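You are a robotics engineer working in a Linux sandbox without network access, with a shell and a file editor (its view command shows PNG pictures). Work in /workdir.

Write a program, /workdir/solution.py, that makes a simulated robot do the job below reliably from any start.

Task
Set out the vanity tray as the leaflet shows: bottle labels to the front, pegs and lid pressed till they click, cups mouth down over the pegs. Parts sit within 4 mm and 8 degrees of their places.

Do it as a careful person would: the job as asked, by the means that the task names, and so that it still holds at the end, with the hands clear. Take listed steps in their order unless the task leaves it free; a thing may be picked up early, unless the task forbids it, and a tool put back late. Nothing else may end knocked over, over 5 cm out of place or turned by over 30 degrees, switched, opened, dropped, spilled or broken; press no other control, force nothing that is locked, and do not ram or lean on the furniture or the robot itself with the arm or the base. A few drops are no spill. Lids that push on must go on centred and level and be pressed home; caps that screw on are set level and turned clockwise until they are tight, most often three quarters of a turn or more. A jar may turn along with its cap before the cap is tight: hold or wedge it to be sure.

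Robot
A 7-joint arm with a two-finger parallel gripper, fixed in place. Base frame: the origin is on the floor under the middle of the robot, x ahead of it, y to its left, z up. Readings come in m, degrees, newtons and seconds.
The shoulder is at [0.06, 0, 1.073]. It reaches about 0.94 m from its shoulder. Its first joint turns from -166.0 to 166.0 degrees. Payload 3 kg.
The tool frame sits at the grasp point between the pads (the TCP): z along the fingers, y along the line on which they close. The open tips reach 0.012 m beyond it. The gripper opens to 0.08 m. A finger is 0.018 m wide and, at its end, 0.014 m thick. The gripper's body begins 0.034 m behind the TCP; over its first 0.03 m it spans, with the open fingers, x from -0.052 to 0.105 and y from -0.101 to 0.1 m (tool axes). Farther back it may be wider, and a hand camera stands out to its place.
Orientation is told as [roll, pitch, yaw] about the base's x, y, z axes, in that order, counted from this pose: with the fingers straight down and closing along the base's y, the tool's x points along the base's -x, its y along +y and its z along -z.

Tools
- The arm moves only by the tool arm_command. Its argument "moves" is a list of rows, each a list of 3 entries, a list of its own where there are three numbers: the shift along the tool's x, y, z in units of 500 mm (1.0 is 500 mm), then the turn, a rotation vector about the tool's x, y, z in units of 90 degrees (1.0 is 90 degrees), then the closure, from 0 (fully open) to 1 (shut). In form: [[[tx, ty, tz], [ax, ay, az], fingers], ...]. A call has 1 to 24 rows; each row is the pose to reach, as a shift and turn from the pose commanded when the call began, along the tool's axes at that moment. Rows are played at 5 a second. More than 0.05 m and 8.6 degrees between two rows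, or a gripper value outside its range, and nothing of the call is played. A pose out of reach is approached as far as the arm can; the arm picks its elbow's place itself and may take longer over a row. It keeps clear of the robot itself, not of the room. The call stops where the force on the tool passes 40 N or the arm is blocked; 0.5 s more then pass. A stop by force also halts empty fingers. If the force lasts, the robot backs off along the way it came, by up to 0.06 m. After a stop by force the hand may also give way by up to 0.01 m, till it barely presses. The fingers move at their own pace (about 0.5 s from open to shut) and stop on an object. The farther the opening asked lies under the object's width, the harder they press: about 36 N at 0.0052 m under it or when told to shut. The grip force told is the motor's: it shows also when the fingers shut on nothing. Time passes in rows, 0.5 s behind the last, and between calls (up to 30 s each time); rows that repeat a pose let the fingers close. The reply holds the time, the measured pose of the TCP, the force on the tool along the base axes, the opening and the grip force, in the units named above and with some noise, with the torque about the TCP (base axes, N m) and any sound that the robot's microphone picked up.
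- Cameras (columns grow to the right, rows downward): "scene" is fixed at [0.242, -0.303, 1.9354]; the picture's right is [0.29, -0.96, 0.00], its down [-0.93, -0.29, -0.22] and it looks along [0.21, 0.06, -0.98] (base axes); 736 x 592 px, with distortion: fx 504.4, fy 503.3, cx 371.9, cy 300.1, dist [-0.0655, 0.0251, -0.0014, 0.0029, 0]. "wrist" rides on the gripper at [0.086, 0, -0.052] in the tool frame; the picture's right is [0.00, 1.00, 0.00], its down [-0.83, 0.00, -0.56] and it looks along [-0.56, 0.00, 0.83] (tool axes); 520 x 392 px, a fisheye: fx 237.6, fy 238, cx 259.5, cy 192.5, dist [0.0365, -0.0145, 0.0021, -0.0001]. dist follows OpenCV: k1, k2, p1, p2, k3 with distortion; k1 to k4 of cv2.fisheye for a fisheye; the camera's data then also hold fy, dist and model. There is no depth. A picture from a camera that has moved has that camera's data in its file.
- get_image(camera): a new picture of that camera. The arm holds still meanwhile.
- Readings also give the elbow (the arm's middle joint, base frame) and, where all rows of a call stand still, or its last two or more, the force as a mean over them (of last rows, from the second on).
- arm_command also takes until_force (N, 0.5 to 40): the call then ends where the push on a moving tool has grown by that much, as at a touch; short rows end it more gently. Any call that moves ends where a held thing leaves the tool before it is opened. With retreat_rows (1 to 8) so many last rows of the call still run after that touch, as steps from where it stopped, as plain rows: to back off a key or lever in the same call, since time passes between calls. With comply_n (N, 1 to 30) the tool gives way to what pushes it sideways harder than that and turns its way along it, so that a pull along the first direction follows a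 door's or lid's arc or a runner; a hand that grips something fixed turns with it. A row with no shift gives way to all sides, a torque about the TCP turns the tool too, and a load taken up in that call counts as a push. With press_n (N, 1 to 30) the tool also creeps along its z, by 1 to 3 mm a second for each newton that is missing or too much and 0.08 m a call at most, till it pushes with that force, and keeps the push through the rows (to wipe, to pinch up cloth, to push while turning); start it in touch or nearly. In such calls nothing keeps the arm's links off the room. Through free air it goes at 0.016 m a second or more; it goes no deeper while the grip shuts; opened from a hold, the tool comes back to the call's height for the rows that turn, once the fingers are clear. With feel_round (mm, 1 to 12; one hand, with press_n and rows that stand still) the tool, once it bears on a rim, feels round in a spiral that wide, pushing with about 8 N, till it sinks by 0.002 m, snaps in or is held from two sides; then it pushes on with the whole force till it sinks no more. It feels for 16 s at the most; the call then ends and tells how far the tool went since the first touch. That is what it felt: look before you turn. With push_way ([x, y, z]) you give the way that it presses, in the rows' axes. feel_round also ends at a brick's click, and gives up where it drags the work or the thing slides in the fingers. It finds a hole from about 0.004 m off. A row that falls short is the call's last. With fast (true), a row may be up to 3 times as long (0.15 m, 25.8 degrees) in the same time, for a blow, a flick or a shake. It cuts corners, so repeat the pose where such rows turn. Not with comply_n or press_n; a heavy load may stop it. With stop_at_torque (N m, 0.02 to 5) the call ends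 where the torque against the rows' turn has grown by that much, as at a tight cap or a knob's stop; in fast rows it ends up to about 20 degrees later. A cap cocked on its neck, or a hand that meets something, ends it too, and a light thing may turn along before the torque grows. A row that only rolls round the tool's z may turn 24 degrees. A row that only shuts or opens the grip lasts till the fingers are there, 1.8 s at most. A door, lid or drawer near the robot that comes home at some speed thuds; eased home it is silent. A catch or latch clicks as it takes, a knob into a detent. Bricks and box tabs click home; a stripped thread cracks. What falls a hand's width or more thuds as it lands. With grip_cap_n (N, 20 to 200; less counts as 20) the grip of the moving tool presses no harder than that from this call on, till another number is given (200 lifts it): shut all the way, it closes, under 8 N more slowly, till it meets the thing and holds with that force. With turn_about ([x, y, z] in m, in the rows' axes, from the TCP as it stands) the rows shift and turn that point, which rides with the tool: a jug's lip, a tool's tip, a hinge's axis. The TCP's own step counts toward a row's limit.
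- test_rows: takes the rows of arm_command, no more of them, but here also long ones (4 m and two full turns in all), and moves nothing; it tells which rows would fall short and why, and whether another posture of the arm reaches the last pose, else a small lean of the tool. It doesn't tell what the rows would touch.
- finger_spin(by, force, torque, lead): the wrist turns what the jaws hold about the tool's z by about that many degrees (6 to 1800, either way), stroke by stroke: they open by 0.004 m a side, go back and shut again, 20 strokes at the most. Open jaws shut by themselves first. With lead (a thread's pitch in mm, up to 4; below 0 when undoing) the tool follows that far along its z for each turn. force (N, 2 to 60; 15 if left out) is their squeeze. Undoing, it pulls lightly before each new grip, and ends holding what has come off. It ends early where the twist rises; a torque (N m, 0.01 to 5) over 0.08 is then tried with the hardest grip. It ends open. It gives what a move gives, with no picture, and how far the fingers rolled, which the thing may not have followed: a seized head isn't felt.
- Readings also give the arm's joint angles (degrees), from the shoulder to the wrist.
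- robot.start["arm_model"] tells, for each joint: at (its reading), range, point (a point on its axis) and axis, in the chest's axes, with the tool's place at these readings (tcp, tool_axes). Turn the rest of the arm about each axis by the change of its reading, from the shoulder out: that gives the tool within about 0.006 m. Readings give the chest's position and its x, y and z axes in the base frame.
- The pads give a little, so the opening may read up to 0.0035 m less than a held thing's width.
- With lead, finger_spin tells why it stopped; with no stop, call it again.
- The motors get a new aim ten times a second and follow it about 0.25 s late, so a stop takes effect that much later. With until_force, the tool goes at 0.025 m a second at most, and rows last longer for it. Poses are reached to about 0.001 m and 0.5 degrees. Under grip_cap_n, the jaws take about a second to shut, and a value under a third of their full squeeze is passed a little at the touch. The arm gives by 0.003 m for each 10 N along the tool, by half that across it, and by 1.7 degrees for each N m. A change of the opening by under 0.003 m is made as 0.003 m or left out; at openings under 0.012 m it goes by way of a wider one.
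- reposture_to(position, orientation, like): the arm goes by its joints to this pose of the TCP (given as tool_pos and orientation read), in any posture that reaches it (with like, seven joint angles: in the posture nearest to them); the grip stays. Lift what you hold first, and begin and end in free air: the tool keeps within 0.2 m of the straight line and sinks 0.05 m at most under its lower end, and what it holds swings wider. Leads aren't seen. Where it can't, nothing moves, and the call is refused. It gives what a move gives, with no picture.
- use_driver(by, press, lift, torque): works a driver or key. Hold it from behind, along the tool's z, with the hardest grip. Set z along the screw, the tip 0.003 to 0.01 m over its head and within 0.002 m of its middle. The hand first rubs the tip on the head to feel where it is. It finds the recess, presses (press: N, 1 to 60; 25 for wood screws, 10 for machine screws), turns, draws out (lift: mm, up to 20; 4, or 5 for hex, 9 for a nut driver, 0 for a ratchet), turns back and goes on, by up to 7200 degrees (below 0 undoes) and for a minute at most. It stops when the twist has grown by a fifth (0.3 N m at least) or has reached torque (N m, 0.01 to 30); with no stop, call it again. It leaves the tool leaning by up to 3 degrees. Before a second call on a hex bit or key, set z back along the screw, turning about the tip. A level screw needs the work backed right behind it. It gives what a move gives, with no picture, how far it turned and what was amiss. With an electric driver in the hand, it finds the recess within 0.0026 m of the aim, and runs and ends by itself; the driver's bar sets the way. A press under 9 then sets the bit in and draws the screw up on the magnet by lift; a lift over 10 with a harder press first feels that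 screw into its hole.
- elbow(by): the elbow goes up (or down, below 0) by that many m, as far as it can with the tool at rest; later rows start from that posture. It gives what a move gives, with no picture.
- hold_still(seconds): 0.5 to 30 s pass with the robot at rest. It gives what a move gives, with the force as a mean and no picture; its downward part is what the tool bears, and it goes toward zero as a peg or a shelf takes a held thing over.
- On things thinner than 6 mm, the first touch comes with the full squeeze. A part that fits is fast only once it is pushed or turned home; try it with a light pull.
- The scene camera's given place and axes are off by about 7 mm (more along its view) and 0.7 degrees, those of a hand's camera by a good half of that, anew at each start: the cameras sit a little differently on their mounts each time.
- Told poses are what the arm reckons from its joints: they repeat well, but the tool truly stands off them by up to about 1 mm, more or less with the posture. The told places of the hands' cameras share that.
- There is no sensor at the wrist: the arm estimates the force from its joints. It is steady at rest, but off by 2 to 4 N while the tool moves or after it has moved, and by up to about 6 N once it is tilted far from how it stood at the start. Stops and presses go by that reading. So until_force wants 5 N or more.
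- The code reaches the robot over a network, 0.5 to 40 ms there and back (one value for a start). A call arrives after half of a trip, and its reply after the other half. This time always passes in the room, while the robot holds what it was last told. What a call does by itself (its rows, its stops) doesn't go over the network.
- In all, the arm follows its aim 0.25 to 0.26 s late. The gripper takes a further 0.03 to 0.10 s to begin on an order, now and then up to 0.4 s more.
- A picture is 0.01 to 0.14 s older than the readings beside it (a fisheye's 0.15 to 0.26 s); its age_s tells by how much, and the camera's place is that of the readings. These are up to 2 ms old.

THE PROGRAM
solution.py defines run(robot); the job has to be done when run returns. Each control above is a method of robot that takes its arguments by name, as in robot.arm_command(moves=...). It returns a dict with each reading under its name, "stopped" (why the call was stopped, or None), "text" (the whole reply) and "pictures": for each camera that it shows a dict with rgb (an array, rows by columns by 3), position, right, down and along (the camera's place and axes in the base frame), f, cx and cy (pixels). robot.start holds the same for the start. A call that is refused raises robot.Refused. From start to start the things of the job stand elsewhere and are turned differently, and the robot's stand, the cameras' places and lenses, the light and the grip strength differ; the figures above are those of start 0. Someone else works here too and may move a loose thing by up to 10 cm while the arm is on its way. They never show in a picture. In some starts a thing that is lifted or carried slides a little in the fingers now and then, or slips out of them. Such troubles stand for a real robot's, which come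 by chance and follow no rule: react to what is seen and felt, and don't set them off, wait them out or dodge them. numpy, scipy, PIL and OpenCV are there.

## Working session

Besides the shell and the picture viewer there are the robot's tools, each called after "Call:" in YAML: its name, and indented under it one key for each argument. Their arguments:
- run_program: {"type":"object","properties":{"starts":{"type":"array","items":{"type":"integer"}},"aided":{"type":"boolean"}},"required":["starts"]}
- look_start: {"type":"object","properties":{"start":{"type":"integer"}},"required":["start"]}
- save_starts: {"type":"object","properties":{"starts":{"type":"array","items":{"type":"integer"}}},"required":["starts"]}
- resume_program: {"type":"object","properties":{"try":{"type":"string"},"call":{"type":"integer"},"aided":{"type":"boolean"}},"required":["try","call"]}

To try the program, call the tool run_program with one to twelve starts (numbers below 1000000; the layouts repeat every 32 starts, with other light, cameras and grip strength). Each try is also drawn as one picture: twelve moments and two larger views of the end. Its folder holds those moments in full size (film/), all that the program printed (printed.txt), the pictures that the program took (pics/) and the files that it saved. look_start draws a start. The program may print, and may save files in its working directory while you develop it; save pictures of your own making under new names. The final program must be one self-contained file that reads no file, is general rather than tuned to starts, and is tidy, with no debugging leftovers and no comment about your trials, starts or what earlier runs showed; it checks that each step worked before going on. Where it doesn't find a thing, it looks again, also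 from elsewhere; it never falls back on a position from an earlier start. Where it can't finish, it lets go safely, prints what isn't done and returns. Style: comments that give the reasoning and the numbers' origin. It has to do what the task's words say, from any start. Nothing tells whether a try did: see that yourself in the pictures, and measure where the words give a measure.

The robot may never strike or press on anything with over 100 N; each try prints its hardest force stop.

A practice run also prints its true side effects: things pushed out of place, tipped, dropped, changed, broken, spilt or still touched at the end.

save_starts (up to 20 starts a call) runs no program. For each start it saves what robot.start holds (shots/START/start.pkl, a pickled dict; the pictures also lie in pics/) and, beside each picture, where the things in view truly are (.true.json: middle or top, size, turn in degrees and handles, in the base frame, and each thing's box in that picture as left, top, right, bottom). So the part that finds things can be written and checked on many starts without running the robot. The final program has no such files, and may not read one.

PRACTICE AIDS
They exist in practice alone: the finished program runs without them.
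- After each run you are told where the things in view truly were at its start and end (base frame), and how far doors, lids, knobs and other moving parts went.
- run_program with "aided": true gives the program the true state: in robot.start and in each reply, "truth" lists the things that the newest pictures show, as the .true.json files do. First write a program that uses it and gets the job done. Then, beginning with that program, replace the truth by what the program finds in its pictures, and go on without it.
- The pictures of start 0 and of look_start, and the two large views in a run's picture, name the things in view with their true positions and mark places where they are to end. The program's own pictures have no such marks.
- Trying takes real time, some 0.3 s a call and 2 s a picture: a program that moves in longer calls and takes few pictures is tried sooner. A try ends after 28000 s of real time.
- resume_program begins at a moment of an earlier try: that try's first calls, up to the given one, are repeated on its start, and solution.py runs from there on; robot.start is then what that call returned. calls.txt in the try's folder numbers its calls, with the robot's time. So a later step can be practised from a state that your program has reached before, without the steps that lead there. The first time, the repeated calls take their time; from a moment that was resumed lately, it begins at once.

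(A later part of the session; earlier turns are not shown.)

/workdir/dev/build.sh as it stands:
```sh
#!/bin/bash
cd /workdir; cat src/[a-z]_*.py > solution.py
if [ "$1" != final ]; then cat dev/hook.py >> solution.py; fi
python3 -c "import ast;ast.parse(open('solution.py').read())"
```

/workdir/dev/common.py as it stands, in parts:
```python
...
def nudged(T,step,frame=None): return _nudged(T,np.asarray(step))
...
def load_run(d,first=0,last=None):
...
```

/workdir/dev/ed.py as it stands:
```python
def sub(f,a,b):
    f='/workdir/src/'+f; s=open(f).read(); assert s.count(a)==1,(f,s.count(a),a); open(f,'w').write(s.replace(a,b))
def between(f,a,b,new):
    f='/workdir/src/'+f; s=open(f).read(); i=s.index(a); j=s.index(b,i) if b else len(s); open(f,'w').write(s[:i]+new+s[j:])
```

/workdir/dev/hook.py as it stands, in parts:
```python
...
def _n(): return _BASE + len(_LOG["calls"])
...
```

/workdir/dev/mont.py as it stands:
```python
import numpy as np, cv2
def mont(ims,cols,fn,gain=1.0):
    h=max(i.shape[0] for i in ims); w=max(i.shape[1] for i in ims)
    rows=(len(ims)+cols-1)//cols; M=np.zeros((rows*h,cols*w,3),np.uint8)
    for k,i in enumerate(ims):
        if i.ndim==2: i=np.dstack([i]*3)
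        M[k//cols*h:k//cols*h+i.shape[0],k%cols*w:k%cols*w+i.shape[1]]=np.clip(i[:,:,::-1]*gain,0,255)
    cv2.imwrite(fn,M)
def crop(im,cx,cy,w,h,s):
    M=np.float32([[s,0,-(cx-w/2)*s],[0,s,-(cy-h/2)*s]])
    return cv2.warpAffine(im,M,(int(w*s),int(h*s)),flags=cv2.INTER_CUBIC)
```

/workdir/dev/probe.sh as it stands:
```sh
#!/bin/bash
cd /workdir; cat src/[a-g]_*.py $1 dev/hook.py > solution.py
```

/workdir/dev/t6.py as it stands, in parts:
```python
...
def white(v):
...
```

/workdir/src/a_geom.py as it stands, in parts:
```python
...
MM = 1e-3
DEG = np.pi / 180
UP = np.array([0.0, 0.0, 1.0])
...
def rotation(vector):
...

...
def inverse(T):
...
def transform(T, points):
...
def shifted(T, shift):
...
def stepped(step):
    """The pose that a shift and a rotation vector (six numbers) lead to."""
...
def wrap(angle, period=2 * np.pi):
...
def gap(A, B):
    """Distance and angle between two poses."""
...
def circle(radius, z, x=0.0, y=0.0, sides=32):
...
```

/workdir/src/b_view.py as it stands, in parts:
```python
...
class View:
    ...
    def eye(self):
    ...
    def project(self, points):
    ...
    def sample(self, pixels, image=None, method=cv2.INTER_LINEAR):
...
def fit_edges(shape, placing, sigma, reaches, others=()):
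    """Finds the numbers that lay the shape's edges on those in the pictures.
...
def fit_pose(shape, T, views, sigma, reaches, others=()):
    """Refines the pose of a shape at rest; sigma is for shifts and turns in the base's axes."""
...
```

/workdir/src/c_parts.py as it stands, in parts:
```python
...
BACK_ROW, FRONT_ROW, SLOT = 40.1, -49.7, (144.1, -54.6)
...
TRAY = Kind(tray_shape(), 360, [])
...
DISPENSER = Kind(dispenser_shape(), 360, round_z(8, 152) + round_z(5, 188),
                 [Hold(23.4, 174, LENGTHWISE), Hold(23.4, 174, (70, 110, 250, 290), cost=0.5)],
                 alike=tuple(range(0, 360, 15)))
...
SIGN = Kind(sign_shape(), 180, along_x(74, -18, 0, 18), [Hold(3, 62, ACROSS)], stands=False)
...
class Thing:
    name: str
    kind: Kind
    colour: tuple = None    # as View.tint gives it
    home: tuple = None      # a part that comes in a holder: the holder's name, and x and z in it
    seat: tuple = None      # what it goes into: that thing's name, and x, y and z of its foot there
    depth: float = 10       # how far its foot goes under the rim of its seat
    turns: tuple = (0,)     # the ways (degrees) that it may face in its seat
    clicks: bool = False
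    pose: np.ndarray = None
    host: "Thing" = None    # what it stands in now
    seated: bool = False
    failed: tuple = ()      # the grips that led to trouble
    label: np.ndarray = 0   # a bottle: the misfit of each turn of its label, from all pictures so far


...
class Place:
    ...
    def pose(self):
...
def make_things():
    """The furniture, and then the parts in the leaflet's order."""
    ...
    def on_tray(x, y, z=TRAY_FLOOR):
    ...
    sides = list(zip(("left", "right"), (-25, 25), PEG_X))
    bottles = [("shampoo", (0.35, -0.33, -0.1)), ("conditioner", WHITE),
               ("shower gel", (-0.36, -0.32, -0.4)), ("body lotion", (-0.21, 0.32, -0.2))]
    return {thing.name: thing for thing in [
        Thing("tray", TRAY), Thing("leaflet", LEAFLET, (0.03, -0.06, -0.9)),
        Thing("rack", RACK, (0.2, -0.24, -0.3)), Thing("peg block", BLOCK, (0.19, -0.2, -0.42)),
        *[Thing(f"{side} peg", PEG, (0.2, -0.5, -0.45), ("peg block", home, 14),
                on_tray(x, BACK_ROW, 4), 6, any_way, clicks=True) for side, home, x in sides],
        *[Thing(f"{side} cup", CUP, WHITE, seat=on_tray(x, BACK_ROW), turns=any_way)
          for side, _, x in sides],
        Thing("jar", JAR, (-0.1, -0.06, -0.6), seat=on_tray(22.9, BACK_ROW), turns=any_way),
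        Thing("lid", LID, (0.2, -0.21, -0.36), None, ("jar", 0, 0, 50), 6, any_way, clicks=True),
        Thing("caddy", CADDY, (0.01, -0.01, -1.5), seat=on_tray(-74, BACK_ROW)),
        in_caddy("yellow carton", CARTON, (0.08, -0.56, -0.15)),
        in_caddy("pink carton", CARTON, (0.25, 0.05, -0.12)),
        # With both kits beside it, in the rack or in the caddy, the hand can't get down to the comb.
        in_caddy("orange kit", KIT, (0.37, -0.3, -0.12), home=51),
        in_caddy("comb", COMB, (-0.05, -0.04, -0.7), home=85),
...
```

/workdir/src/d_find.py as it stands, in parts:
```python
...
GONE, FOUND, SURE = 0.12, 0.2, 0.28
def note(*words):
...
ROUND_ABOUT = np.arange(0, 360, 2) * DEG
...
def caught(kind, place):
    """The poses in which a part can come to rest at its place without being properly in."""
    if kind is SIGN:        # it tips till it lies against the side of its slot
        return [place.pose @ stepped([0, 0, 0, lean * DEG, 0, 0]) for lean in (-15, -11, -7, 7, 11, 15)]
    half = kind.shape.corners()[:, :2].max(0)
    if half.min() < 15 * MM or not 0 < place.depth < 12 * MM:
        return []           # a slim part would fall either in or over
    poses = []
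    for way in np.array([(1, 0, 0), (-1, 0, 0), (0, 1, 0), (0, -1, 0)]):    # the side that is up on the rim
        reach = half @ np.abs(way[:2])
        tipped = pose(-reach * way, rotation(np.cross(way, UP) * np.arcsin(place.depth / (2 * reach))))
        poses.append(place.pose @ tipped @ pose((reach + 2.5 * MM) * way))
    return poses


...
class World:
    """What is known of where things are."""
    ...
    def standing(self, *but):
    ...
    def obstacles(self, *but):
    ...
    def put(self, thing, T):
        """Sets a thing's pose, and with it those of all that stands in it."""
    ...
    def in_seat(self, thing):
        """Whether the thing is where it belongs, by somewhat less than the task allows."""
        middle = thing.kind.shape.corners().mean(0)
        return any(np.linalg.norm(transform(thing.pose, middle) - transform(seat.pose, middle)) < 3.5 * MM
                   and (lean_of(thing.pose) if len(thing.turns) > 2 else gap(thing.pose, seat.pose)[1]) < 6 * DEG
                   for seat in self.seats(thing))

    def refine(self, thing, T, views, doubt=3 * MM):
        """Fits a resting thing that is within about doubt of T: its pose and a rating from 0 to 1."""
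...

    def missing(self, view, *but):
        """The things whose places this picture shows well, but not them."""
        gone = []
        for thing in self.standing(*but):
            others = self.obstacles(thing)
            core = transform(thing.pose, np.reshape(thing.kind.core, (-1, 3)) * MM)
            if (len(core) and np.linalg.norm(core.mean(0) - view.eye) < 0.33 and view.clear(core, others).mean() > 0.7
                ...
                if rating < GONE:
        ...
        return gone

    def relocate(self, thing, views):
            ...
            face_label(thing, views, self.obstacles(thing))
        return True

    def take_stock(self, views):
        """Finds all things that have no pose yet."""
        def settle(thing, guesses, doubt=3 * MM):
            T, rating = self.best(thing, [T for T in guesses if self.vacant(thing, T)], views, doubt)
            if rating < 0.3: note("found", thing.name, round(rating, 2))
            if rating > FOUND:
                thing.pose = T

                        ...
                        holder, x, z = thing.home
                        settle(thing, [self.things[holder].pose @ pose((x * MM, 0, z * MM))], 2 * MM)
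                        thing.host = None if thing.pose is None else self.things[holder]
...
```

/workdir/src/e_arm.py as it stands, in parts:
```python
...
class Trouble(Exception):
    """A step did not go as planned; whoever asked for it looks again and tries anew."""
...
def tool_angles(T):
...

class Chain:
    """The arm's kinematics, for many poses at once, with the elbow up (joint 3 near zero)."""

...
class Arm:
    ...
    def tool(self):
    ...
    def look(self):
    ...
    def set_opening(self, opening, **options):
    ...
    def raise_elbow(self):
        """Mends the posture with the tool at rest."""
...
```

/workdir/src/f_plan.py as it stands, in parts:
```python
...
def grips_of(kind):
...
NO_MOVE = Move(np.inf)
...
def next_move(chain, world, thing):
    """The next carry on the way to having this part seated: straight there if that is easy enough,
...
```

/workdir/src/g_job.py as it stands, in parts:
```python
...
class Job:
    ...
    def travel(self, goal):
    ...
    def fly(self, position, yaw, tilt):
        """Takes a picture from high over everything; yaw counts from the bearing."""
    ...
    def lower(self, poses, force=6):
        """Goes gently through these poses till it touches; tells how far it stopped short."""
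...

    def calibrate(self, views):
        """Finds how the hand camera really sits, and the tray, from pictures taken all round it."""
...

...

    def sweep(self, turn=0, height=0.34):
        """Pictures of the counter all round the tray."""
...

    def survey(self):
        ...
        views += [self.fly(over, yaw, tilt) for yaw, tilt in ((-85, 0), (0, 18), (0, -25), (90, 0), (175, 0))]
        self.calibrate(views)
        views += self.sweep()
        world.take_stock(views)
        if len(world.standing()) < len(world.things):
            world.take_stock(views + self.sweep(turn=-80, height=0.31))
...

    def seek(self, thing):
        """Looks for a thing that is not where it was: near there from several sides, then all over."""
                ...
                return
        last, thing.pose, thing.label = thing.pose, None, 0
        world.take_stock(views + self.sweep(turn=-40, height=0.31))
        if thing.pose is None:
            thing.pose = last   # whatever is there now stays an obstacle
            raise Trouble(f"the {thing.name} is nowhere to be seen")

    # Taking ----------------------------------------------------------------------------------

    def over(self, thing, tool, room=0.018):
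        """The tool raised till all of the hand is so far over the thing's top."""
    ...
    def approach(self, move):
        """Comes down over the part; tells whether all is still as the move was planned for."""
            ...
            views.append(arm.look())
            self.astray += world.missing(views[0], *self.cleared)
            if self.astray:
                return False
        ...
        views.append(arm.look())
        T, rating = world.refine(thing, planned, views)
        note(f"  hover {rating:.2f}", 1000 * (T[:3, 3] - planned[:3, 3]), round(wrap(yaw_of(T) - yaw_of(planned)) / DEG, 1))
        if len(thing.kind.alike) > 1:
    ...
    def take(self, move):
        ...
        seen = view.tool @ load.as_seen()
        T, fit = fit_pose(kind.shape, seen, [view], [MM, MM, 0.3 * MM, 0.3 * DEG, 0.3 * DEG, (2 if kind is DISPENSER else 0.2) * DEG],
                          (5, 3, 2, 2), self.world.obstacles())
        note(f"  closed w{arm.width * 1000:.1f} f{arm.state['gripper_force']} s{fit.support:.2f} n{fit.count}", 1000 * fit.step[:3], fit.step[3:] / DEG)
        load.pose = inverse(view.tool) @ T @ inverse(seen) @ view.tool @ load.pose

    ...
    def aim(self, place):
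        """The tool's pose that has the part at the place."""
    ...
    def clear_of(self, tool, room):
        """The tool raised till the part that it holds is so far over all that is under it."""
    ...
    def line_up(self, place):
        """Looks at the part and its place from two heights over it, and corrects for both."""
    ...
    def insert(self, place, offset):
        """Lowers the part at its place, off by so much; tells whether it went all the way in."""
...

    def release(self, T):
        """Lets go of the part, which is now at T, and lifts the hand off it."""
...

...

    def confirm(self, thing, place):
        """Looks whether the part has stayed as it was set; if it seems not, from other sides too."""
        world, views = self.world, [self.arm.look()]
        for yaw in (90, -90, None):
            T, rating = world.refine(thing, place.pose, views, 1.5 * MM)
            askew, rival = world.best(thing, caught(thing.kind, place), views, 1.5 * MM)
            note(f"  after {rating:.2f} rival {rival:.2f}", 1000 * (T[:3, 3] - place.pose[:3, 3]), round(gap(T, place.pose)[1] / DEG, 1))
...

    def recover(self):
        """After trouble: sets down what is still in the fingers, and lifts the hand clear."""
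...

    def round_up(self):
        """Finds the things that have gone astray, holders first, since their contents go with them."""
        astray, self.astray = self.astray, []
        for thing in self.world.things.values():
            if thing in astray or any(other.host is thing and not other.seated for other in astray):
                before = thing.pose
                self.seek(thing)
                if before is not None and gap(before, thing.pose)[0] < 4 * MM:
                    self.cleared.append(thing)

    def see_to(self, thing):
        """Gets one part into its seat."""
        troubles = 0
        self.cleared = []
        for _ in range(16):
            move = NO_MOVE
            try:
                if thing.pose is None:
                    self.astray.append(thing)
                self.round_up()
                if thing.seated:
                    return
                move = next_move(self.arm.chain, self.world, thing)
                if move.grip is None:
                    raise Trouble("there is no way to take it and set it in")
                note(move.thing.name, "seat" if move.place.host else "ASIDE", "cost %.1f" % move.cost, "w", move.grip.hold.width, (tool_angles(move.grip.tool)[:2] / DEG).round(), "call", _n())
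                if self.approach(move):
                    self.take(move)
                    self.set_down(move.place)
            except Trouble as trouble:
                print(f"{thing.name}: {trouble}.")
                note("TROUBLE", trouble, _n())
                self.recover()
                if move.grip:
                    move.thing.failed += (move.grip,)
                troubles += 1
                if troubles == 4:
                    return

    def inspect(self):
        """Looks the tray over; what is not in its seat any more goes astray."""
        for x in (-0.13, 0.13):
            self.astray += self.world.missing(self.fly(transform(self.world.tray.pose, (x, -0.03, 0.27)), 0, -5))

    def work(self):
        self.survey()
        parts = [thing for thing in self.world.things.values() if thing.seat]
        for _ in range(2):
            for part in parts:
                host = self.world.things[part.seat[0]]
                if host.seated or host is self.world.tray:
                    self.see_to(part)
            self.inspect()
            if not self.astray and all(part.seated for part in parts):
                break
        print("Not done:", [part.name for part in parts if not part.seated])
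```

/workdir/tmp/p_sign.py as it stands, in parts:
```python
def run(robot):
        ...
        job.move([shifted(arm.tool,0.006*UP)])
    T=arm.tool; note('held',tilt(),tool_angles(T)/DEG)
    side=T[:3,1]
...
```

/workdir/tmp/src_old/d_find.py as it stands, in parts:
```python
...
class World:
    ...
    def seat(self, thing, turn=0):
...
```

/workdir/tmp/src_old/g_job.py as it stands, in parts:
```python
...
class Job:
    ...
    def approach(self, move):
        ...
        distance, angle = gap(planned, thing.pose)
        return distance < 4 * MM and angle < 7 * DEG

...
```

View /workdir/tmp/o.png

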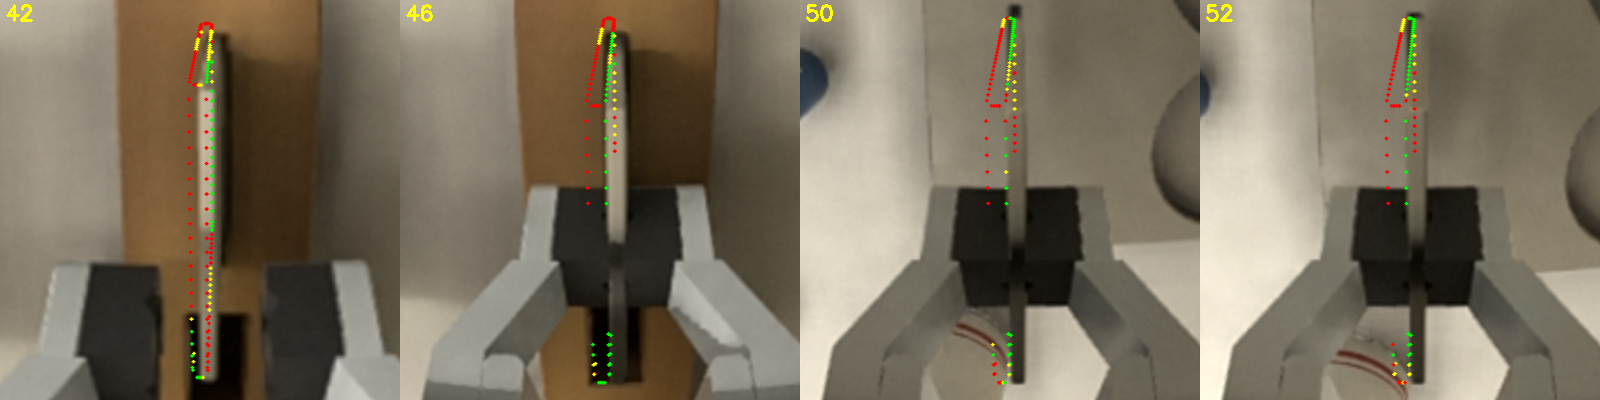

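```bash
cd /workdir && cat > dev/t17.py <<'E'
exec(open('/workdir/dev/common.py').read())
np.set_printoptions(precision=1,suppress=True)
def middle(views):
    y=np.arange(-60,60.01,0.1)
    line=np.stack([0*y+9,y,0*y+8],1)*MM
    grey=np.median([v.sample(v.project(transform(v.tool,line))[0]).mean(1)/v.white.mean() for v in views],0)
    dark=np.clip((0.45-grey)/0.2,0,1)
    return np.mean([dark[s]@y[s]/dark[s].sum() for s in (y<0,y>0)]),grey
def calib(views,mount,start,ysig):
    def placing(step):
        m,tray=mount@pose(axes=rotation(step[3:6])),nudged(start,step[6:]); m=shifted(m,step[:3])
        return [(v,v.tool@m,tray) for v in views]
    fit=fit_edges(TRAY.shape,placing,[5*MM,ysig,5*MM]+[0.5*DEG]*3+[0.01,0.01,2*MM,0,0,2*DEG],(6,4,3,2,2))
    for v,c,t in placing(fit.step): v.camera=c
    return inverse(v.tool)@c,t,fit
G=[]
for d in sys.argv[1:]:
    L,V=load_run(d,0,6); m0,g=middle(V); G.append(g)
    mount,tray,fit=calib(V,L['mount'],L['tray'],5*MM); out=[d,'mid %.2f'%m0,'%.2f'%middle(V)[0],'s %.3f'%fit.support]
    for k in range(3):
        mount=shifted(mount,(0,-middle(V)[0]*MM,0)); mount,tray,fit=calib(V,mount,tray,0); out+=['| %.2f'%middle(V)[0],'s %.3f'%fit.support]
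    print(*out,(inverse(L['mount'])@mount)[:3,3]*1000,Rotation.from_matrix((inverse(L['mount'])@mount)[:3,:3]).as_rotvec()/DEG)
print((G[-1][::15]*100).round().astype(int))
E
python3 dev/t17.py runs/013_start0 runs/013_start1 runs/017_start0 runs/018_start32 runs/019_start32
```

```text
runs/013_start0 mid 0.23 -0.09 s 0.970 | 0.36 s 0.971 | -0.78 s 0.971 | 1.06 s 0.970 [ 0.5 -0.3 -0. ] [-0.1 -0.1 -0. ]
runs/013_start1 mid 0.40 0.41 s 0.978 | 0.07 s 0.980 | 0.02 s 0.979 | 0.00 s 0.980 [-0.5  0.1  0.1] [0.  0.1 0. ]
runs/017_start0 mid 0.35 0.34 s 0.979 | 0.11 s 0.978 | 0.03 s 0.979 | 0.01 s 0.978 [-0.5  0.3  0. ] [0.  0.1 0. ]/workdir/dev/t17.py:8: RuntimeWarning: invalid value encountered in scalar divide
  return np.mean([dark[s]@y[s]/dark[s].sum() for s in (y<0,y>0)]),grey
numpy/linalg/_linalg.py:2431: RuntimeWarning: invalid value encountered in det
  r = _umath_linalg.det(a, signature=signature)
Traceback (most recent call last):
  File "/workdir/dev/t17.py", line 22, in <module>
    print(*out,(inverse(L['mount'])@mount)[:3,3]*1000,Rotation.from_matrix((inverse(L['mount'])@mount)[:3,:3]).as_rotvec()/DEG)
                                                      ~~~~~~~~~~~~~~~~~~~~^^^^^^^^^^^^^^^^^^^^^^^^^^^^^^^^^^^^
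  File "scipy/spatial/transform/_rotation.pyx", line 1159, in scipy.spatial.transform._rotation.Rotation.from_matrix
numpy.linalg.LinAlgError: SVD did not converge
```

```bash
cd /workdir && python3 - <<'E'
s=open('dev/t17.py').read()
a=s.index("    dark="); b=s.index("def calib")
s=s[:a]+'''    slope=np.gradient(grey)*(np.abs(np.abs(y)-46)<11)
    echo=np.convolve(slope,slope,'same'); k=np.argmin(np.where(np.abs(y)<8,echo,0))
    return y[k]/2,grey
'''+s[b:]
s=s.replace("print((G[-1][::15]*100).round().astype(int))","for g in G[::2]: print((g[30:260:10]*100).round().astype(int),'\\n',(g[::-1][30:260:10]*100).round().astype(int))")
open('dev/t17.py','w').write(s)
E
python3 dev/t17.py runs/013_start0 runs/013_start1 runs/017_start0 runs/018_start32 runs/019_start32
```

```text
runs/013_start0 mid 0.75 0.75 s 0.970 | 0.10 s 0.971 | 0.00 s 0.970 | 0.00 s 0.969 [-0.9  0.6  0. ] [0.1 0.1 0. ]
runs/013_start1 mid 0.40 0.45 s 0.978 | 0.05 s 0.980 | 0.05 s 0.980 | 0.00 s 0.980 [-0.5  0.2  0.1] [0.  0.1 0. ]
runs/017_start0 mid 0.35 0.35 s 0.979 | 0.05 s 0.979 | 0.05 s 0.979 | 0.00 s 0.979 [-0.5  0.3  0. ] [0.  0.1 0. ]
runs/018_start32 mid 1.25 1.25 s 0.975 | -1.30 s 0.972 | 1.30 s 0.975 | -1.35 s 0.972 [-1.2  0.7  0. ] [0.1 0.2 0. ]
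runs/019_start32 mid 2.00 2.00 s 0.967 | 0.35 s 0.962 | 0.00 s 0.953 | -0.05 s 0.953 [-2.3  1.3  0.2] [0.2 0.4 0. ]
[72 68 65 65 69 78 77 78 76 54 39 38 39 40 40 42 45 43 43 47 69 72 70] 
 [70 70 72 74 76 77 78 66 42 34 35 34 34 34 36 38 38 39 54 67 67 67 58]
[69 64 65 67 76 80 79 80 69 35 28 27 28 28 28 28 29 28 28 41 68 70 68] 
 [70 70 71 76 76 77 78 74 48 30 28 28 28 28 29 29 30 29 35 58 67 67 61]
[61 62 63 65 65 72 78 78 78 78 64 34 30 30 30 29 29 30 30 29 29 43 62] 
 [52 63 78 78 79 78 54 26 22 22 22 22 22 22 22 24 26 27 41 44 42 43 44]
```

```bash
cd /workdir && python3 - <<'E'
exec(open('dev/ed.py').read())
between('g_job.py','    def calibrate(self','    def sweep(','''    def calibrate(self, views, between_pads=None):
        """Finds how the hand camera really sits, and the tray, from pictures taken all round it."""
        def placing(step):
            mount, tray = self.arm.mount @ stepped(step), nudged(start, step[6:])
            if between_pads is not None:
                mount[1, 3] -= transform(mount, between_pads)[1]
            return [(view, view.tool @ mount, tray) for view in views]

        start = self.world.tray.pose
        # The mount is off by about 4 mm and 0.4 degrees; the tray lies flat on the counter.
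        sigma = [5 * MM] * 3 + [0.5 * DEG] * 3 + [0.01, 0.01, 2 * MM, 0, 0, 2 * DEG]
        fit = fit_edges(TRAY.shape, placing, sigma, (12, 9, 6, 4, 3, 2, 2))
        for view, camera, tray in placing(fit.step):
            view.camera = camera
        self.arm.mount = inverse(view.tool) @ camera
        self.world.tray.pose, self.world.counter = tray, tray[2, 3]
        note("calibrated", round(fit.support, 3), between_pads is None and 1000 * transform(self.arm.mount, pads_middle(views)))

''')
sub('g_job.py','''        self.calibrate(views)
''','''        self.calibrate(views)
        # From afar a shift of the camera looks much like a turn; the pads, close by, tell them apart.
        self.calibrate(views, pads_middle(views))
''')
sub('e_arm.py','''class Chain:
''','''def pads_middle(views):
    """The point midway between the wide open pads, in the camera's frame."""
    y = np.arange(43, 55, 0.1)      # the black pads meet the grey fingers at about 48.7 mm
    ends = []
    for side in (-1, 1):
        line = np.stack([np.full(len(y), 9), side * y, np.full(len(y), 6)], 1) * MM
        grey = np.median([view.sample(view.project(transform(view.tool, line))[0]).mean(1) for view in views], 0)
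        ends.append(line[gaussian_filter1d(grey, 4, order=1).argmax()])
    return transform(inverse(views[0].camera) @ views[0].tool, np.mean(ends, 0))


class Chain:
''')
sub('g_job.py','''        T, fit = fit_pose(kind.shape, seen, [view], [MM, MM, 0.3 * MM, 0.3 * DEG, 0.3 * DEG, (2 if kind is DISPENSER else 0.2) * DEG],
                          (5, 3, 2, 2), self.world.obstacles())
''','''        sigma = [MM, MM, 0.3 * MM, 0.3 * DEG, 0.3 * DEG, (2 if kind is DISPENSER else 0.2) * DEG]
        # A wide search would take one face of the thin sign for the other.
        T, fit = fit_pose(kind.shape, seen, [view], sigma, (2, 2, 2) if kind is SIGN else (5, 3, 2, 2), self.world.obstacles())
''')
E
cat > dev/t18.py <<'E'
exec(open('/workdir/dev/common.py').read())
np.set_printoptions(precision=1,suppress=True)
class A: pass
for d in sys.argv[1:]:
    L,V=load_run(d,0,6); j=Job.__new__(Job); j.arm=A(); j.arm.mount=L['mount']; j.world=World(); j.world.tray.pose=L['tray']
    print(d,end=' '); j.calibrate(V); j.calibrate(V,pads_middle(V)); print(1000*transform(j.arm.mount,pads_middle(V)))
E
python3 dev/t18.py runs/013_start0 runs/013_start1 runs/017_start0 runs/018_start32 runs/019_start32 runs/008_start{1,2,3,4,5,6,8,9} 2>&1 | paste - - -
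```

```text
runs/013_start0 calibrated 0.97 [9.  0.9 6. ]	calibrated 0.971 False	[9. 0. 6.]
runs/013_start1 calibrated 0.978 [9.  0.3 6. ]	calibrated 0.98 False	[9.  0.1 6. ]
runs/017_start0 calibrated 0.979 [9.  0.5 6. ]	calibrated 0.978 False	[ 9.  -0.1  6. ]
runs/018_start32 calibrated 0.975 [9.  1.4 6. ]	calibrated 0.966 False	[9.  0.2 6. ]
runs/019_start32 calibrated 0.969 [9. 2. 6.]	calibrated 0.945 False	[9.  0.1 6. ]
runs/008_start1 calibrated 0.977 [ 9.  -1.3  6. ]	calibrated 0.974 False	[9.  0.1 6. ]
runs/008_start2 calibrated 0.977 [ 9.  -0.4  6. ]	calibrated 0.977 False	[ 9. -0.  6.]
runs/008_start3 calibrated 0.977 [9.  1.5 6. ]	calibrated 0.966 False	[9.  0.1 6. ]
runs/008_start4 calibrated 0.987 [ 9.  -0.3  6. ]	calibrated 0.989 False	[ 9. -0.  6.]
runs/008_start5 calibrated 0.982 [9.  0.7 6. ]	calibrated 0.979 False	[ 9. -0.  6.]
runs/008_start6 calibrated 0.984 [ 9.  -0.5  6. ]	calibrated 0.983 False	[9. 0. 6.]
runs/008_start8 calibrated 0.943 [9.  0.7 6. ]	calibrated 0.945 False	[ 9. -0.  6.]
runs/008_start9 calibrated 0.975 [ 9.  -0.4  6. ]	calibrated 0.974 False	[9. 0. 6.]
```

```bash
cd /workdir && cat > dev/t19.py <<'E'
exec(open('/workdir/dev/common.py').read())
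np.set_printoptions(precision=2,suppress=True)
note=lambda *a:None
class A: pass
W=make_things()
for d in sys.argv[1:]:
    L,V=load_run(d); j=Job.__new__(Job); j.arm=A(); j.arm.mount=L['mount']; j.world=World(); j.world.tray.pose=L['tray']
    mid=transform(L['mount'],pads_middle(V[:6]))[1]; j.calibrate(V[:6],pads_middle(V[:6]))
    for mount,y0 in ((L['mount'],mid),(j.arm.mount,0)):
        out=[]; seen=set()
        for v in V:
            n=v.meta['holding']
            if n in('sign','orange kit','teal kit','comb','yellow carton','pink carton','caddy') and n not in seen:
                seen.add(n); v.camera=v.tool@mount
                g=min(grips_of(W[n].kind),key=lambda g:np.abs(g.tool@v.meta['held']-np.eye(4)).sum()); H=inverse(g.tool); H[[0,2],3]=v.meta['held'][[0,2],3]
                f=fit_edges(W[n].kind.shape,lambda s:[(v,v.camera,v.tool@pose((0,y0,0))@stepped(s)@H)],[MM,MM,MM,2*DEG,1*DEG,2*DEG],(3,2,2,2,2))
                out.append('%s y%.1f r%.2f w%.2f s%.2f'%(n[:4],f.step[1]*1000,f.step[3]/DEG,f.step[5]/DEG,f.support))
        print(d[5:],'%.1f'%(y0*1000),' | '.join(out))
E
python3 dev/t19.py runs/013_start0 runs/017_start0 runs/018_start32 runs/019_start32
```

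```text
013_start0 0.9 cadd y-0.1 r-0.18 w0.27 s0.90 | yell y0.0 r0.15 w-0.02 s0.93 | pink y-0.0 r0.24 w-0.10 s0.73 | oran y0.0 r0.53 w-0.39 s0.78 | comb y-0.0 r0.27 w-0.09 s0.65 | teal y0.1 r0.05 w-0.31 s0.82 | sign y0.2 r-0.15 w-0.55 s0.48
013_start0 0.0 cadd y-0.1 r-0.34 w0.21 s0.90 | yell y0.0 r-0.05 w-0.14 s0.89 | pink y-0.0 r0.10 w-0.13 s0.68 | oran y-0.2 r0.35 w0.57 s0.77 | comb y-0.1 r0.13 w-0.07 s0.60 | teal y-0.1 r-0.11 w0.35 s0.79 | sign y0.4 r-0.13 w-0.80 s0.44
017_start0 0.4 sign y-0.3 r-0.17 w-0.04 s0.79
017_start0 0.0 sign y-0.3 r-0.24 w-0.08 s0.77
018_start32 1.3 sign y0.0 r0.26 w-0.57 s0.78
018_start32 0.0 sign y0.0 r0.04 w-0.66 s0.74
019_start32 2.0 sign y-0.1 r0.48 w-0.10 s0.67
019_start32 0.0 sign y0.1 r0.11 w-0.59 s0.68
```

```bash
cd /workdir && sed -i 's/^    T=arm.tool; note/    else: return\n    T=arm.tool; note/' tmp/p_sign.py && dev/probe.sh tmp/p_sign.py
```

```text
(no output)
```

Call:
run_program:
  starts: [32]
  aided: true

```text
start 32: the program ran to its end; ended at 814 s after 354 calls; force stops 0; side effects: vt card is still touched; picture: runs/020_start32/film.png
truly, at the start (base frame, m): hand wash dispenser middle [0.822, -0.07, 0.835], turned 38.0 degrees; amenity caddy middle [0.399, 0.023, 0.771], turned 1.0 degrees; shower cap carton middle [0.369, 0.271, 0.79], turned -90.0 degrees; cotton bud carton middle [0.351, -0.246, 0.79], turned 107.0 degrees; teal dental kit middle [0.62, 0.16, 0.84], turned 0.0 degrees; comb carton middle [0.58, 0.16, 0.82], turned 0.0 degrees; orange dental kit middle [0.546, 0.16, 0.84], turned 0.0 degrees; welcome sign middle [0.383, 0.159, 0.785], turned 0.0 degrees; rinse cup middle [0.461, -0.554, 0.782], turned 105.0 degrees; rinse cup middle [0.647, -0.588,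 0.782], turned -101.0 degrees; shampoo miniature middle [0.414, -0.238, 0.781], turned -107.0 degrees; conditioner miniature middle [0.308, -0.427, 0.781], turned 100.0 degrees; shower gel miniature middle [0.427, -0.67, 0.781], turned 20.0 degrees; body lotion miniature middle [0.403, -0.399, 0.781], turned -169.0 degrees; china soap dish middle [0.56, 0.312, 0.751], turned -91.0 degrees; lavender soap middle [0.324, -0.078, 0.75], turned 82.0 degrees
truly, at the end (base frame, m): hand wash dispenser middle [0.822, -0.07, 0.835], turned 38.0 degrees; amenity caddy middle [0.399, 0.023, 0.771], turned 1.0 degrees; shower cap carton middle [0.369, 0.271, 0.79], turned -90.0 degrees; cotton bud carton middle [0.351, -0.246, 0.79], turned 107.0 degrees; teal dental kit middle [0.62, 0.16, 0.84], turned 0.0 degrees; comb carton middle [0.58, 0.16, 0.82], turned 0.0 degrees; orange dental kit middle [0.546, 0.16, 0.84], turned 0.0 degrees; welcome sign middle [0.5, -0.396, 0.79], turned -90.0 degrees; rinse cup middle [0.461, -0.554, 0.782], turned 105.0 degrees; rinse cup middle [0.647, -0.588, 0.782], turned -101.0 degrees; shampoo miniature middle [0.414, -0.238, 0.781], turned -107.0 degrees; conditioner miniature middle [0.308, -0.427, 0.781], turned 100.0 degrees; shower gel miniature middle [0.427, -0.67, 0.781], turned 20.0 degrees; body lotion miniature middle [0.403, -0.399, 0.781], turned -169.0 degrees; china soap dish middle [0.56, 0.312, 0.751], turned -91.0 degrees; cotton pad jar middle [0.49, -0.753, 0.768], turned 97.0 degrees
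```

```bash
cd /workdir && grep -v "^Q" runs/020_start32/notes.txt | cut -c1-160;  grep "^Q" runs/020_start32/notes.txt | sort -s -k1,1 | sed 's/array//g; s/[()]//g' | cut -c1-220
```

```text
calibrated 0.969 [9.  1.3 6. ]
calibrated 0.967 False
  hover 0.77 [1.8 1.2 0. ] -0.0
  closed w2.4 f30.8 s0.85 n67 [ 0.3 -0.   0. ] [ 0.1  0.  -0. ]
  felt -0.44095195198522175
  host 0.88 [ 0.3 -1.5  0.7]
0 [(1, array([140.9, -42.8,  65.4]))]
  lowered [-0.3  0.3] [-0.1  0.3 -8.8] of 10.0 [0.3, 0.0, 1.2] 62
1.5 [(1, array([142. , -54.8,  65.4]))]
  lowered [-0.3  0. ] [-0.3  0.8  0.8] of 10.0 [-0.1, 0.3, 4.4] 68
held [(0, array([144. , -54.8,  50.4]))] [-90.1 -23.6   0. ]
Q1 3.1 [-0.6, -0.4, 0.5] 3, [144. , -51.8,  50.4] open 3, [144. , -51.8,  50.4] 3, [144. , -51.8,  50.4]
Q1 1.1 [-3.7, 2.0, 2.1] 3, [146. , -51.8,  51.4] open 4, [146. , -51.8,  50.4] 4, [146. , -51.8,  50.4]
Q1 2.7 [-0.4, 0.7, 0.2] 3, [146. , -51.8,  50.4] open 3, [146. , -51.8,  50.4] 3, [146. , -51.8,  50.4]
Q1 2.3 [-2.0, 1.0, 3.1] 3, [145. , -51.8,  50.4] open 3, [145. , -51.8,  50.4] 3, [145. , -51.8,  50.4]
Q2 2.8 [-1.2, -0.1, 0.9] 3, [144. , -51.8,  50.4] 0.0051 open 4, [144. , -51.8,  50.4] 4, [144. , -51.8,  50.4]
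Q2 1.9 [-4.0, 0.3, 2.8] 4, [145. , -51.8,  50.4] 0.0051 open 4, [145. , -51.8,  50.4] 4, [145. , -51.8,  50.4]
Q2 3.2 [0.6, -0.6, -1.6] 4, [146. , -51.8,  50.4] 0.0051 open 3, [146. , -51.8,  50.4] 3, [146. , -51.8,  50.4]
Q2 0.9 [-2.9, 0.1, 2.1] 4, [145. , -51.8,  50.4] 0.0051 open 3, [145. , -51.8,  50.4] 3, [145. , -51.8,  50.4]
Q3 2.8 [-2.3, 0.3, 0.5] 1, [144. , -52.8,  50.4] 0.0051 open 4, [144. , -51.8,  50.4] 4, [144. , -51.8,  50.4]
Q3 2.2 [-6.0, -0.1, 0.7] 2, [146. , -52.8,  51.4] 0.0051 open 2, [146. , -52.8,  50.4] 2, [146. , -52.8,  50.4]
Q3 2.8 [-2.4, -0.2, -0.6] 1, [146. , -52.8,  50.4] 0.0051 open 3, [146. , -52.8,  50.4] 3, [146. , -52.8,  50.4]
Q3 1.6 [-6.1, 0.9, 2.1] 2, [146. , -52.8,  50.4] 0.0051 open 0, [146. , -53.8,  50.4] 0, [146. , -53.8,  50.4]
Q4 3.1 [-1.4, 1.1, 0.3] 4, [145. , -51.8,  50.4] 0.0051 open 4, [145. , -51.8,  50.4] 4, [145. , -51.8,  50.4]
Q4 2.0 [-2.9, 1.0, 2.7] 5, [146. , -51.8,  50.4] 0.0051 open 4, [146. , -51.8,  50.4] 4, [146. , -51.8,  50.4]
Q4 2.8 [0.2, 1.3, -0.2] 4, [146. , -51.8,  50.4] 0.0051 open 4, [146. , -51.8,  50.4] 4, [146. , -51.8,  50.4]
Q4 1.4 [0.4, 1.5, 0.9] 4, [146. , -51.8,  50.4] 0.0051 open 4, [146. , -51.8,  50.4] 4, [146. , -51.8,  50.4]
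Q5 2.6 [-0.6, 0.7, 5.3] 3, [146. , -56.8,  50.4] 0.0051 open 3, [146. , -56.8,  50.4] 3, [146. , -56.8,  50.4]
Q5 0.9 [1.8, 0.9, 2.5] 3, [145. , -56.8,  50.4] 0.0051 open 3, [146. , -56.8,  50.4] 3, [146. , -56.8,  50.4]
Q5 3.2 [0.0, 0.7, -0.1] 3, [145. , -56.8,  50.4] 0.0051 open 3, [145. , -56.8,  50.4] 3, [145. , -56.8,  50.4]
Q5 3.2 [0.4, -0.2, -0.7] 3, [146. , -56.8,  50.4] 0.0051 open 3, [146. , -56.8,  50.4] 3, [146. , -56.8,  50.4]
```

```bash
cd /workdir && python3 - <<'E'
exec(open('dev/ed.py').read())
# sign: prop against the wall
between('g_job.py','    def release(self','    def confirm(','''    def prop(self):
        """Leans the sign on the back wall of its slot; tells its pose there.

        Upright on its thin foot it tips at the least jolt, by the 10 degrees that the slot allows."""
        arm, load = self.arm, self.load
        rim = pose((0, 0, load.thing.depth * MM))
        leaning = arm.tool @ load.pose @ rim @ stepped([0, 1.8 * MM, 0, -2 * DEG, 0, 0]) @ inverse(rim)
        tool = leaning @ inverse(load.pose)
        self.move([shifted(arm.tool, 2 * MM * UP), shifted(tool, 2 * MM * UP)], stride=2 * MM)
        self.lower([shifted(tool, -2 * MM * UP)])
        return leaning

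    def release(self, T):
        """Lets go of the part, which is now at T, and lifts the hand off it."""
        load, arm = self.load, self.arm
        self.world.put(load.thing, T)
        self.load = self.world.carried = None
        arm.set_opening(load.grip.opening)
        self.move([self.over(load.thing, arm.tool)], stride=0.012)

    def set_down(self, place):
        thing, arm = self.load.thing, self.arm
        self.travel(self.clear_of(self.aim(place), 0.04))
        arm.raise_elbow()
        # The pockets leave about 1 mm of play. If the part lands on a rim twice, try all round.
        offsets = np.vstack([np.zeros((2, 3)), circle(1.4, 0, sides=6)[[0, 3, 1, 4, 2, 5]], circle(2.6, 0, sides=8)]) * MM
        for count, offset in enumerate(offsets @ place.pose[:3, :3].T if place.host else offsets[:1]):
            if count in (0, 1, 8) or thing.clicks:  # a press beside the hole shifts it in the fingers
                self.line_up(place)
            if self.insert(place, offset):
                break
            self.move([shifted(arm.tool, max(0.006, self.aim(place)[2, 3] + place.depth + 4 * MM - arm.tool[2, 3]) * UP)], stride=0.012)
        else:
            raise Trouble(f"the {thing.name} does not go in")
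        self.release(self.prop() if thing.kind is SIGN else place.pose)
        thing.host, thing.label = place.host, 1e3 * np.abs(wrap(ROUND_ABOUT))
        self.confirm(thing, place)

''')
sub('g_job.py','''        world, views = self.world, [self.arm.look()]
        for yaw in (90, -90, None):
            T, rating = world.refine(thing, place.pose, views, 1.5 * MM)
''','''        world, views = self.world, [self.arm.look()]
        for yaw in (90, -90, None):
            T, rating = world.refine(thing, thing.pose, views, 1.5 * MM)
''')
sub('g_job.py','''        T, rating = world.refine(thing, planned, views)
''','''        doubt = 3 * MM
        if thing.kind is SIGN and thing.host:   # edge on it shows little; its slot tells more
            T, rating = world.refine(thing.host, thing.host.pose, views)
            note(f"  holder {rating:.2f}", 1000 * (T[:3, 3] - thing.host.pose[:3, 3]))
            if rating > FOUND:
                world.put(thing.host, T)
                doubt = 0.2 * MM
        T, rating = world.refine(thing, thing.pose, views, doubt)
''')
sub('d_find.py','''[self.things[holder].pose @ pose((x * MM, 0, z * MM))], 2 * MM)''','''[self.things[holder].pose @ pose((x * MM, 0, z * MM))], (0.2 if thing.kind is SIGN else 2) * MM)''')
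sub('d_find.py','< 3.5 * MM','< 3.8 * MM'); sub('d_find.py','< 6 * DEG','< 7 * DEG')
sub('d_find.py','''(-15, -11, -7, 7, 11, 15)''','''(-10, -7, 10)''')
sub('d_find.py','''[place.pose @ stepped([0, 0, 0, lean * DEG, 0, 0]) for''','''[place.pose @ stepped([0, np.sign(lean) * 0.85 * MM, 0, lean * DEG, 0, 0]) for''')
sub('d_find.py','(-10, -7, 10)','(-10, 10)')
# control flow
sub('g_job.py','''            self.astray += world.missing(views[0], *self.cleared)
''','''            loose = [other for other in world.standing(*self.cleared) if not other.seated]
            self.astray += world.missing(loose, views[0])
''')
sub('d_find.py','''    def missing(self, view, *but):
        """The things whose places this picture shows well, but not them."""
        gone = []
        for thing in self.standing(*but):
''','''    def missing(self, things, view):
        """Those of these things whose places the picture shows well, but not them."""
        gone = []
        for thing in things:
''')
sub('g_job.py','''                return
        last, thing.pose, thing.label = thing.pose, None, 0
        world.take_stock(views + self.sweep(turn=-40, height=0.31))
        if thing.pose is None:
            thing.pose = last   # whatever is there now stays an obstacle
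            raise Trouble(f"the {thing.name} is nowhere to be seen")
''','''                return True
        last, thing.pose, thing.label, thing.host = thing.pose, None, 0, None
        world.take_stock(views + self.sweep(turn=-40, height=0.31))
        if thing.pose is None:
            thing.pose = last   # whatever is there now stays an obstacle
            return False
        return True
''')
between('g_job.py','    def round_up(','    def inspect(','''    def round_up(self):
        """Finds the things that have gone astray, holders first, since their contents go with them.
        Tells which of them were not found."""
        astray, self.astray, lost = self.astray, [], []
        for thing in self.world.things.values():
            if thing in astray or any(other.host is thing and not other.seated for other in astray):
                before = thing.pose
                if not self.seek(thing):
                    lost.append(thing)
                if before is not None and gap(before, thing.pose)[0] < 4 * MM:
                    self.cleared.append(thing)
                thing.seated = bool(thing.seat) and thing not in lost and self.world.in_seat(thing)
        return lost

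    def see_to(self, thing):
        """Gets one part into its seat."""
        troubles = 0
        for _ in range(16):
            move = NO_MOVE
            try:
                if thing.pose is None:
                    self.astray.append(thing)
                if thing in self.round_up():
                    print(f"The {thing.name} is nowhere to be seen.")
                    note("TROUBLE lost", thing.name)
                    return
                if thing.seated:
                    return
                move = next_move(self.arm.chain, self.world, thing)
                if move.grip is None:
                    print(f"There is no way to take the {thing.name} and set it in.")
                    note("TROUBLE no way", thing.name)
                    return
                note(move.thing.name, "seat" if move.place.host else "ASIDE", "cost %.1f" % move.cost, "w", move.grip.hold.width, (tool_angles(move.grip.tool)[:2] / DEG).round(), "call", _n())
                if self.approach(move):
                    self.take(move)
                    self.set_down(move.place)
            except Trouble as trouble:
                print(f"{thing.name}: {trouble}.")
                note("TROUBLE", trouble, _n())
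                self.recover()
                if move.grip:
                    move.thing.failed += (move.grip,)
                troubles += 1
                if troubles == 5:
                    return

''')
between('g_job.py','    def inspect(',None,'''    def inspect(self):
        """Looks the tray over; what does not show in its seat any more is sought."""
        world = self.world
        for x in (-0.13, 0.13):
            view = self.fly(transform(world.tray.pose, (x, -0.03, 0.27)), 0, -5)
            self.astray += world.missing([thing for thing in world.standing() if thing.seated], view)
        self.round_up()

    def work(self):
        """Goes through the leaflet, and once more for whatever is left; tells what is not done."""
        self.survey()
        things = self.world.things
        parts = [thing for thing in things.values() if thing.seat]
        for _ in range(2):
            for part in parts:
                needed = things[part.covers or part.seat[0]]
                if not part.seated and (needed.seated or needed is self.world.tray):
                    part.failed = ()
                    self.see_to(part)
            self.inspect()
            if all(part.seated for part in parts):
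                break
        print("Not done:", [part.name for part in parts if not part.seated])
''')
sub('c_parts.py','''    clicks: bool = False
''','''    clicks: bool = False
    covers: str = None      # what must be in place under it
''')
sub('c_parts.py','''seat=on_tray(x, BACK_ROW), turns=any_way)
          for side''','''seat=on_tray(x, BACK_ROW), turns=any_way, covers=f"{side} peg")
          for side''')
E
dev/build.sh
```

```text
(no output)
```

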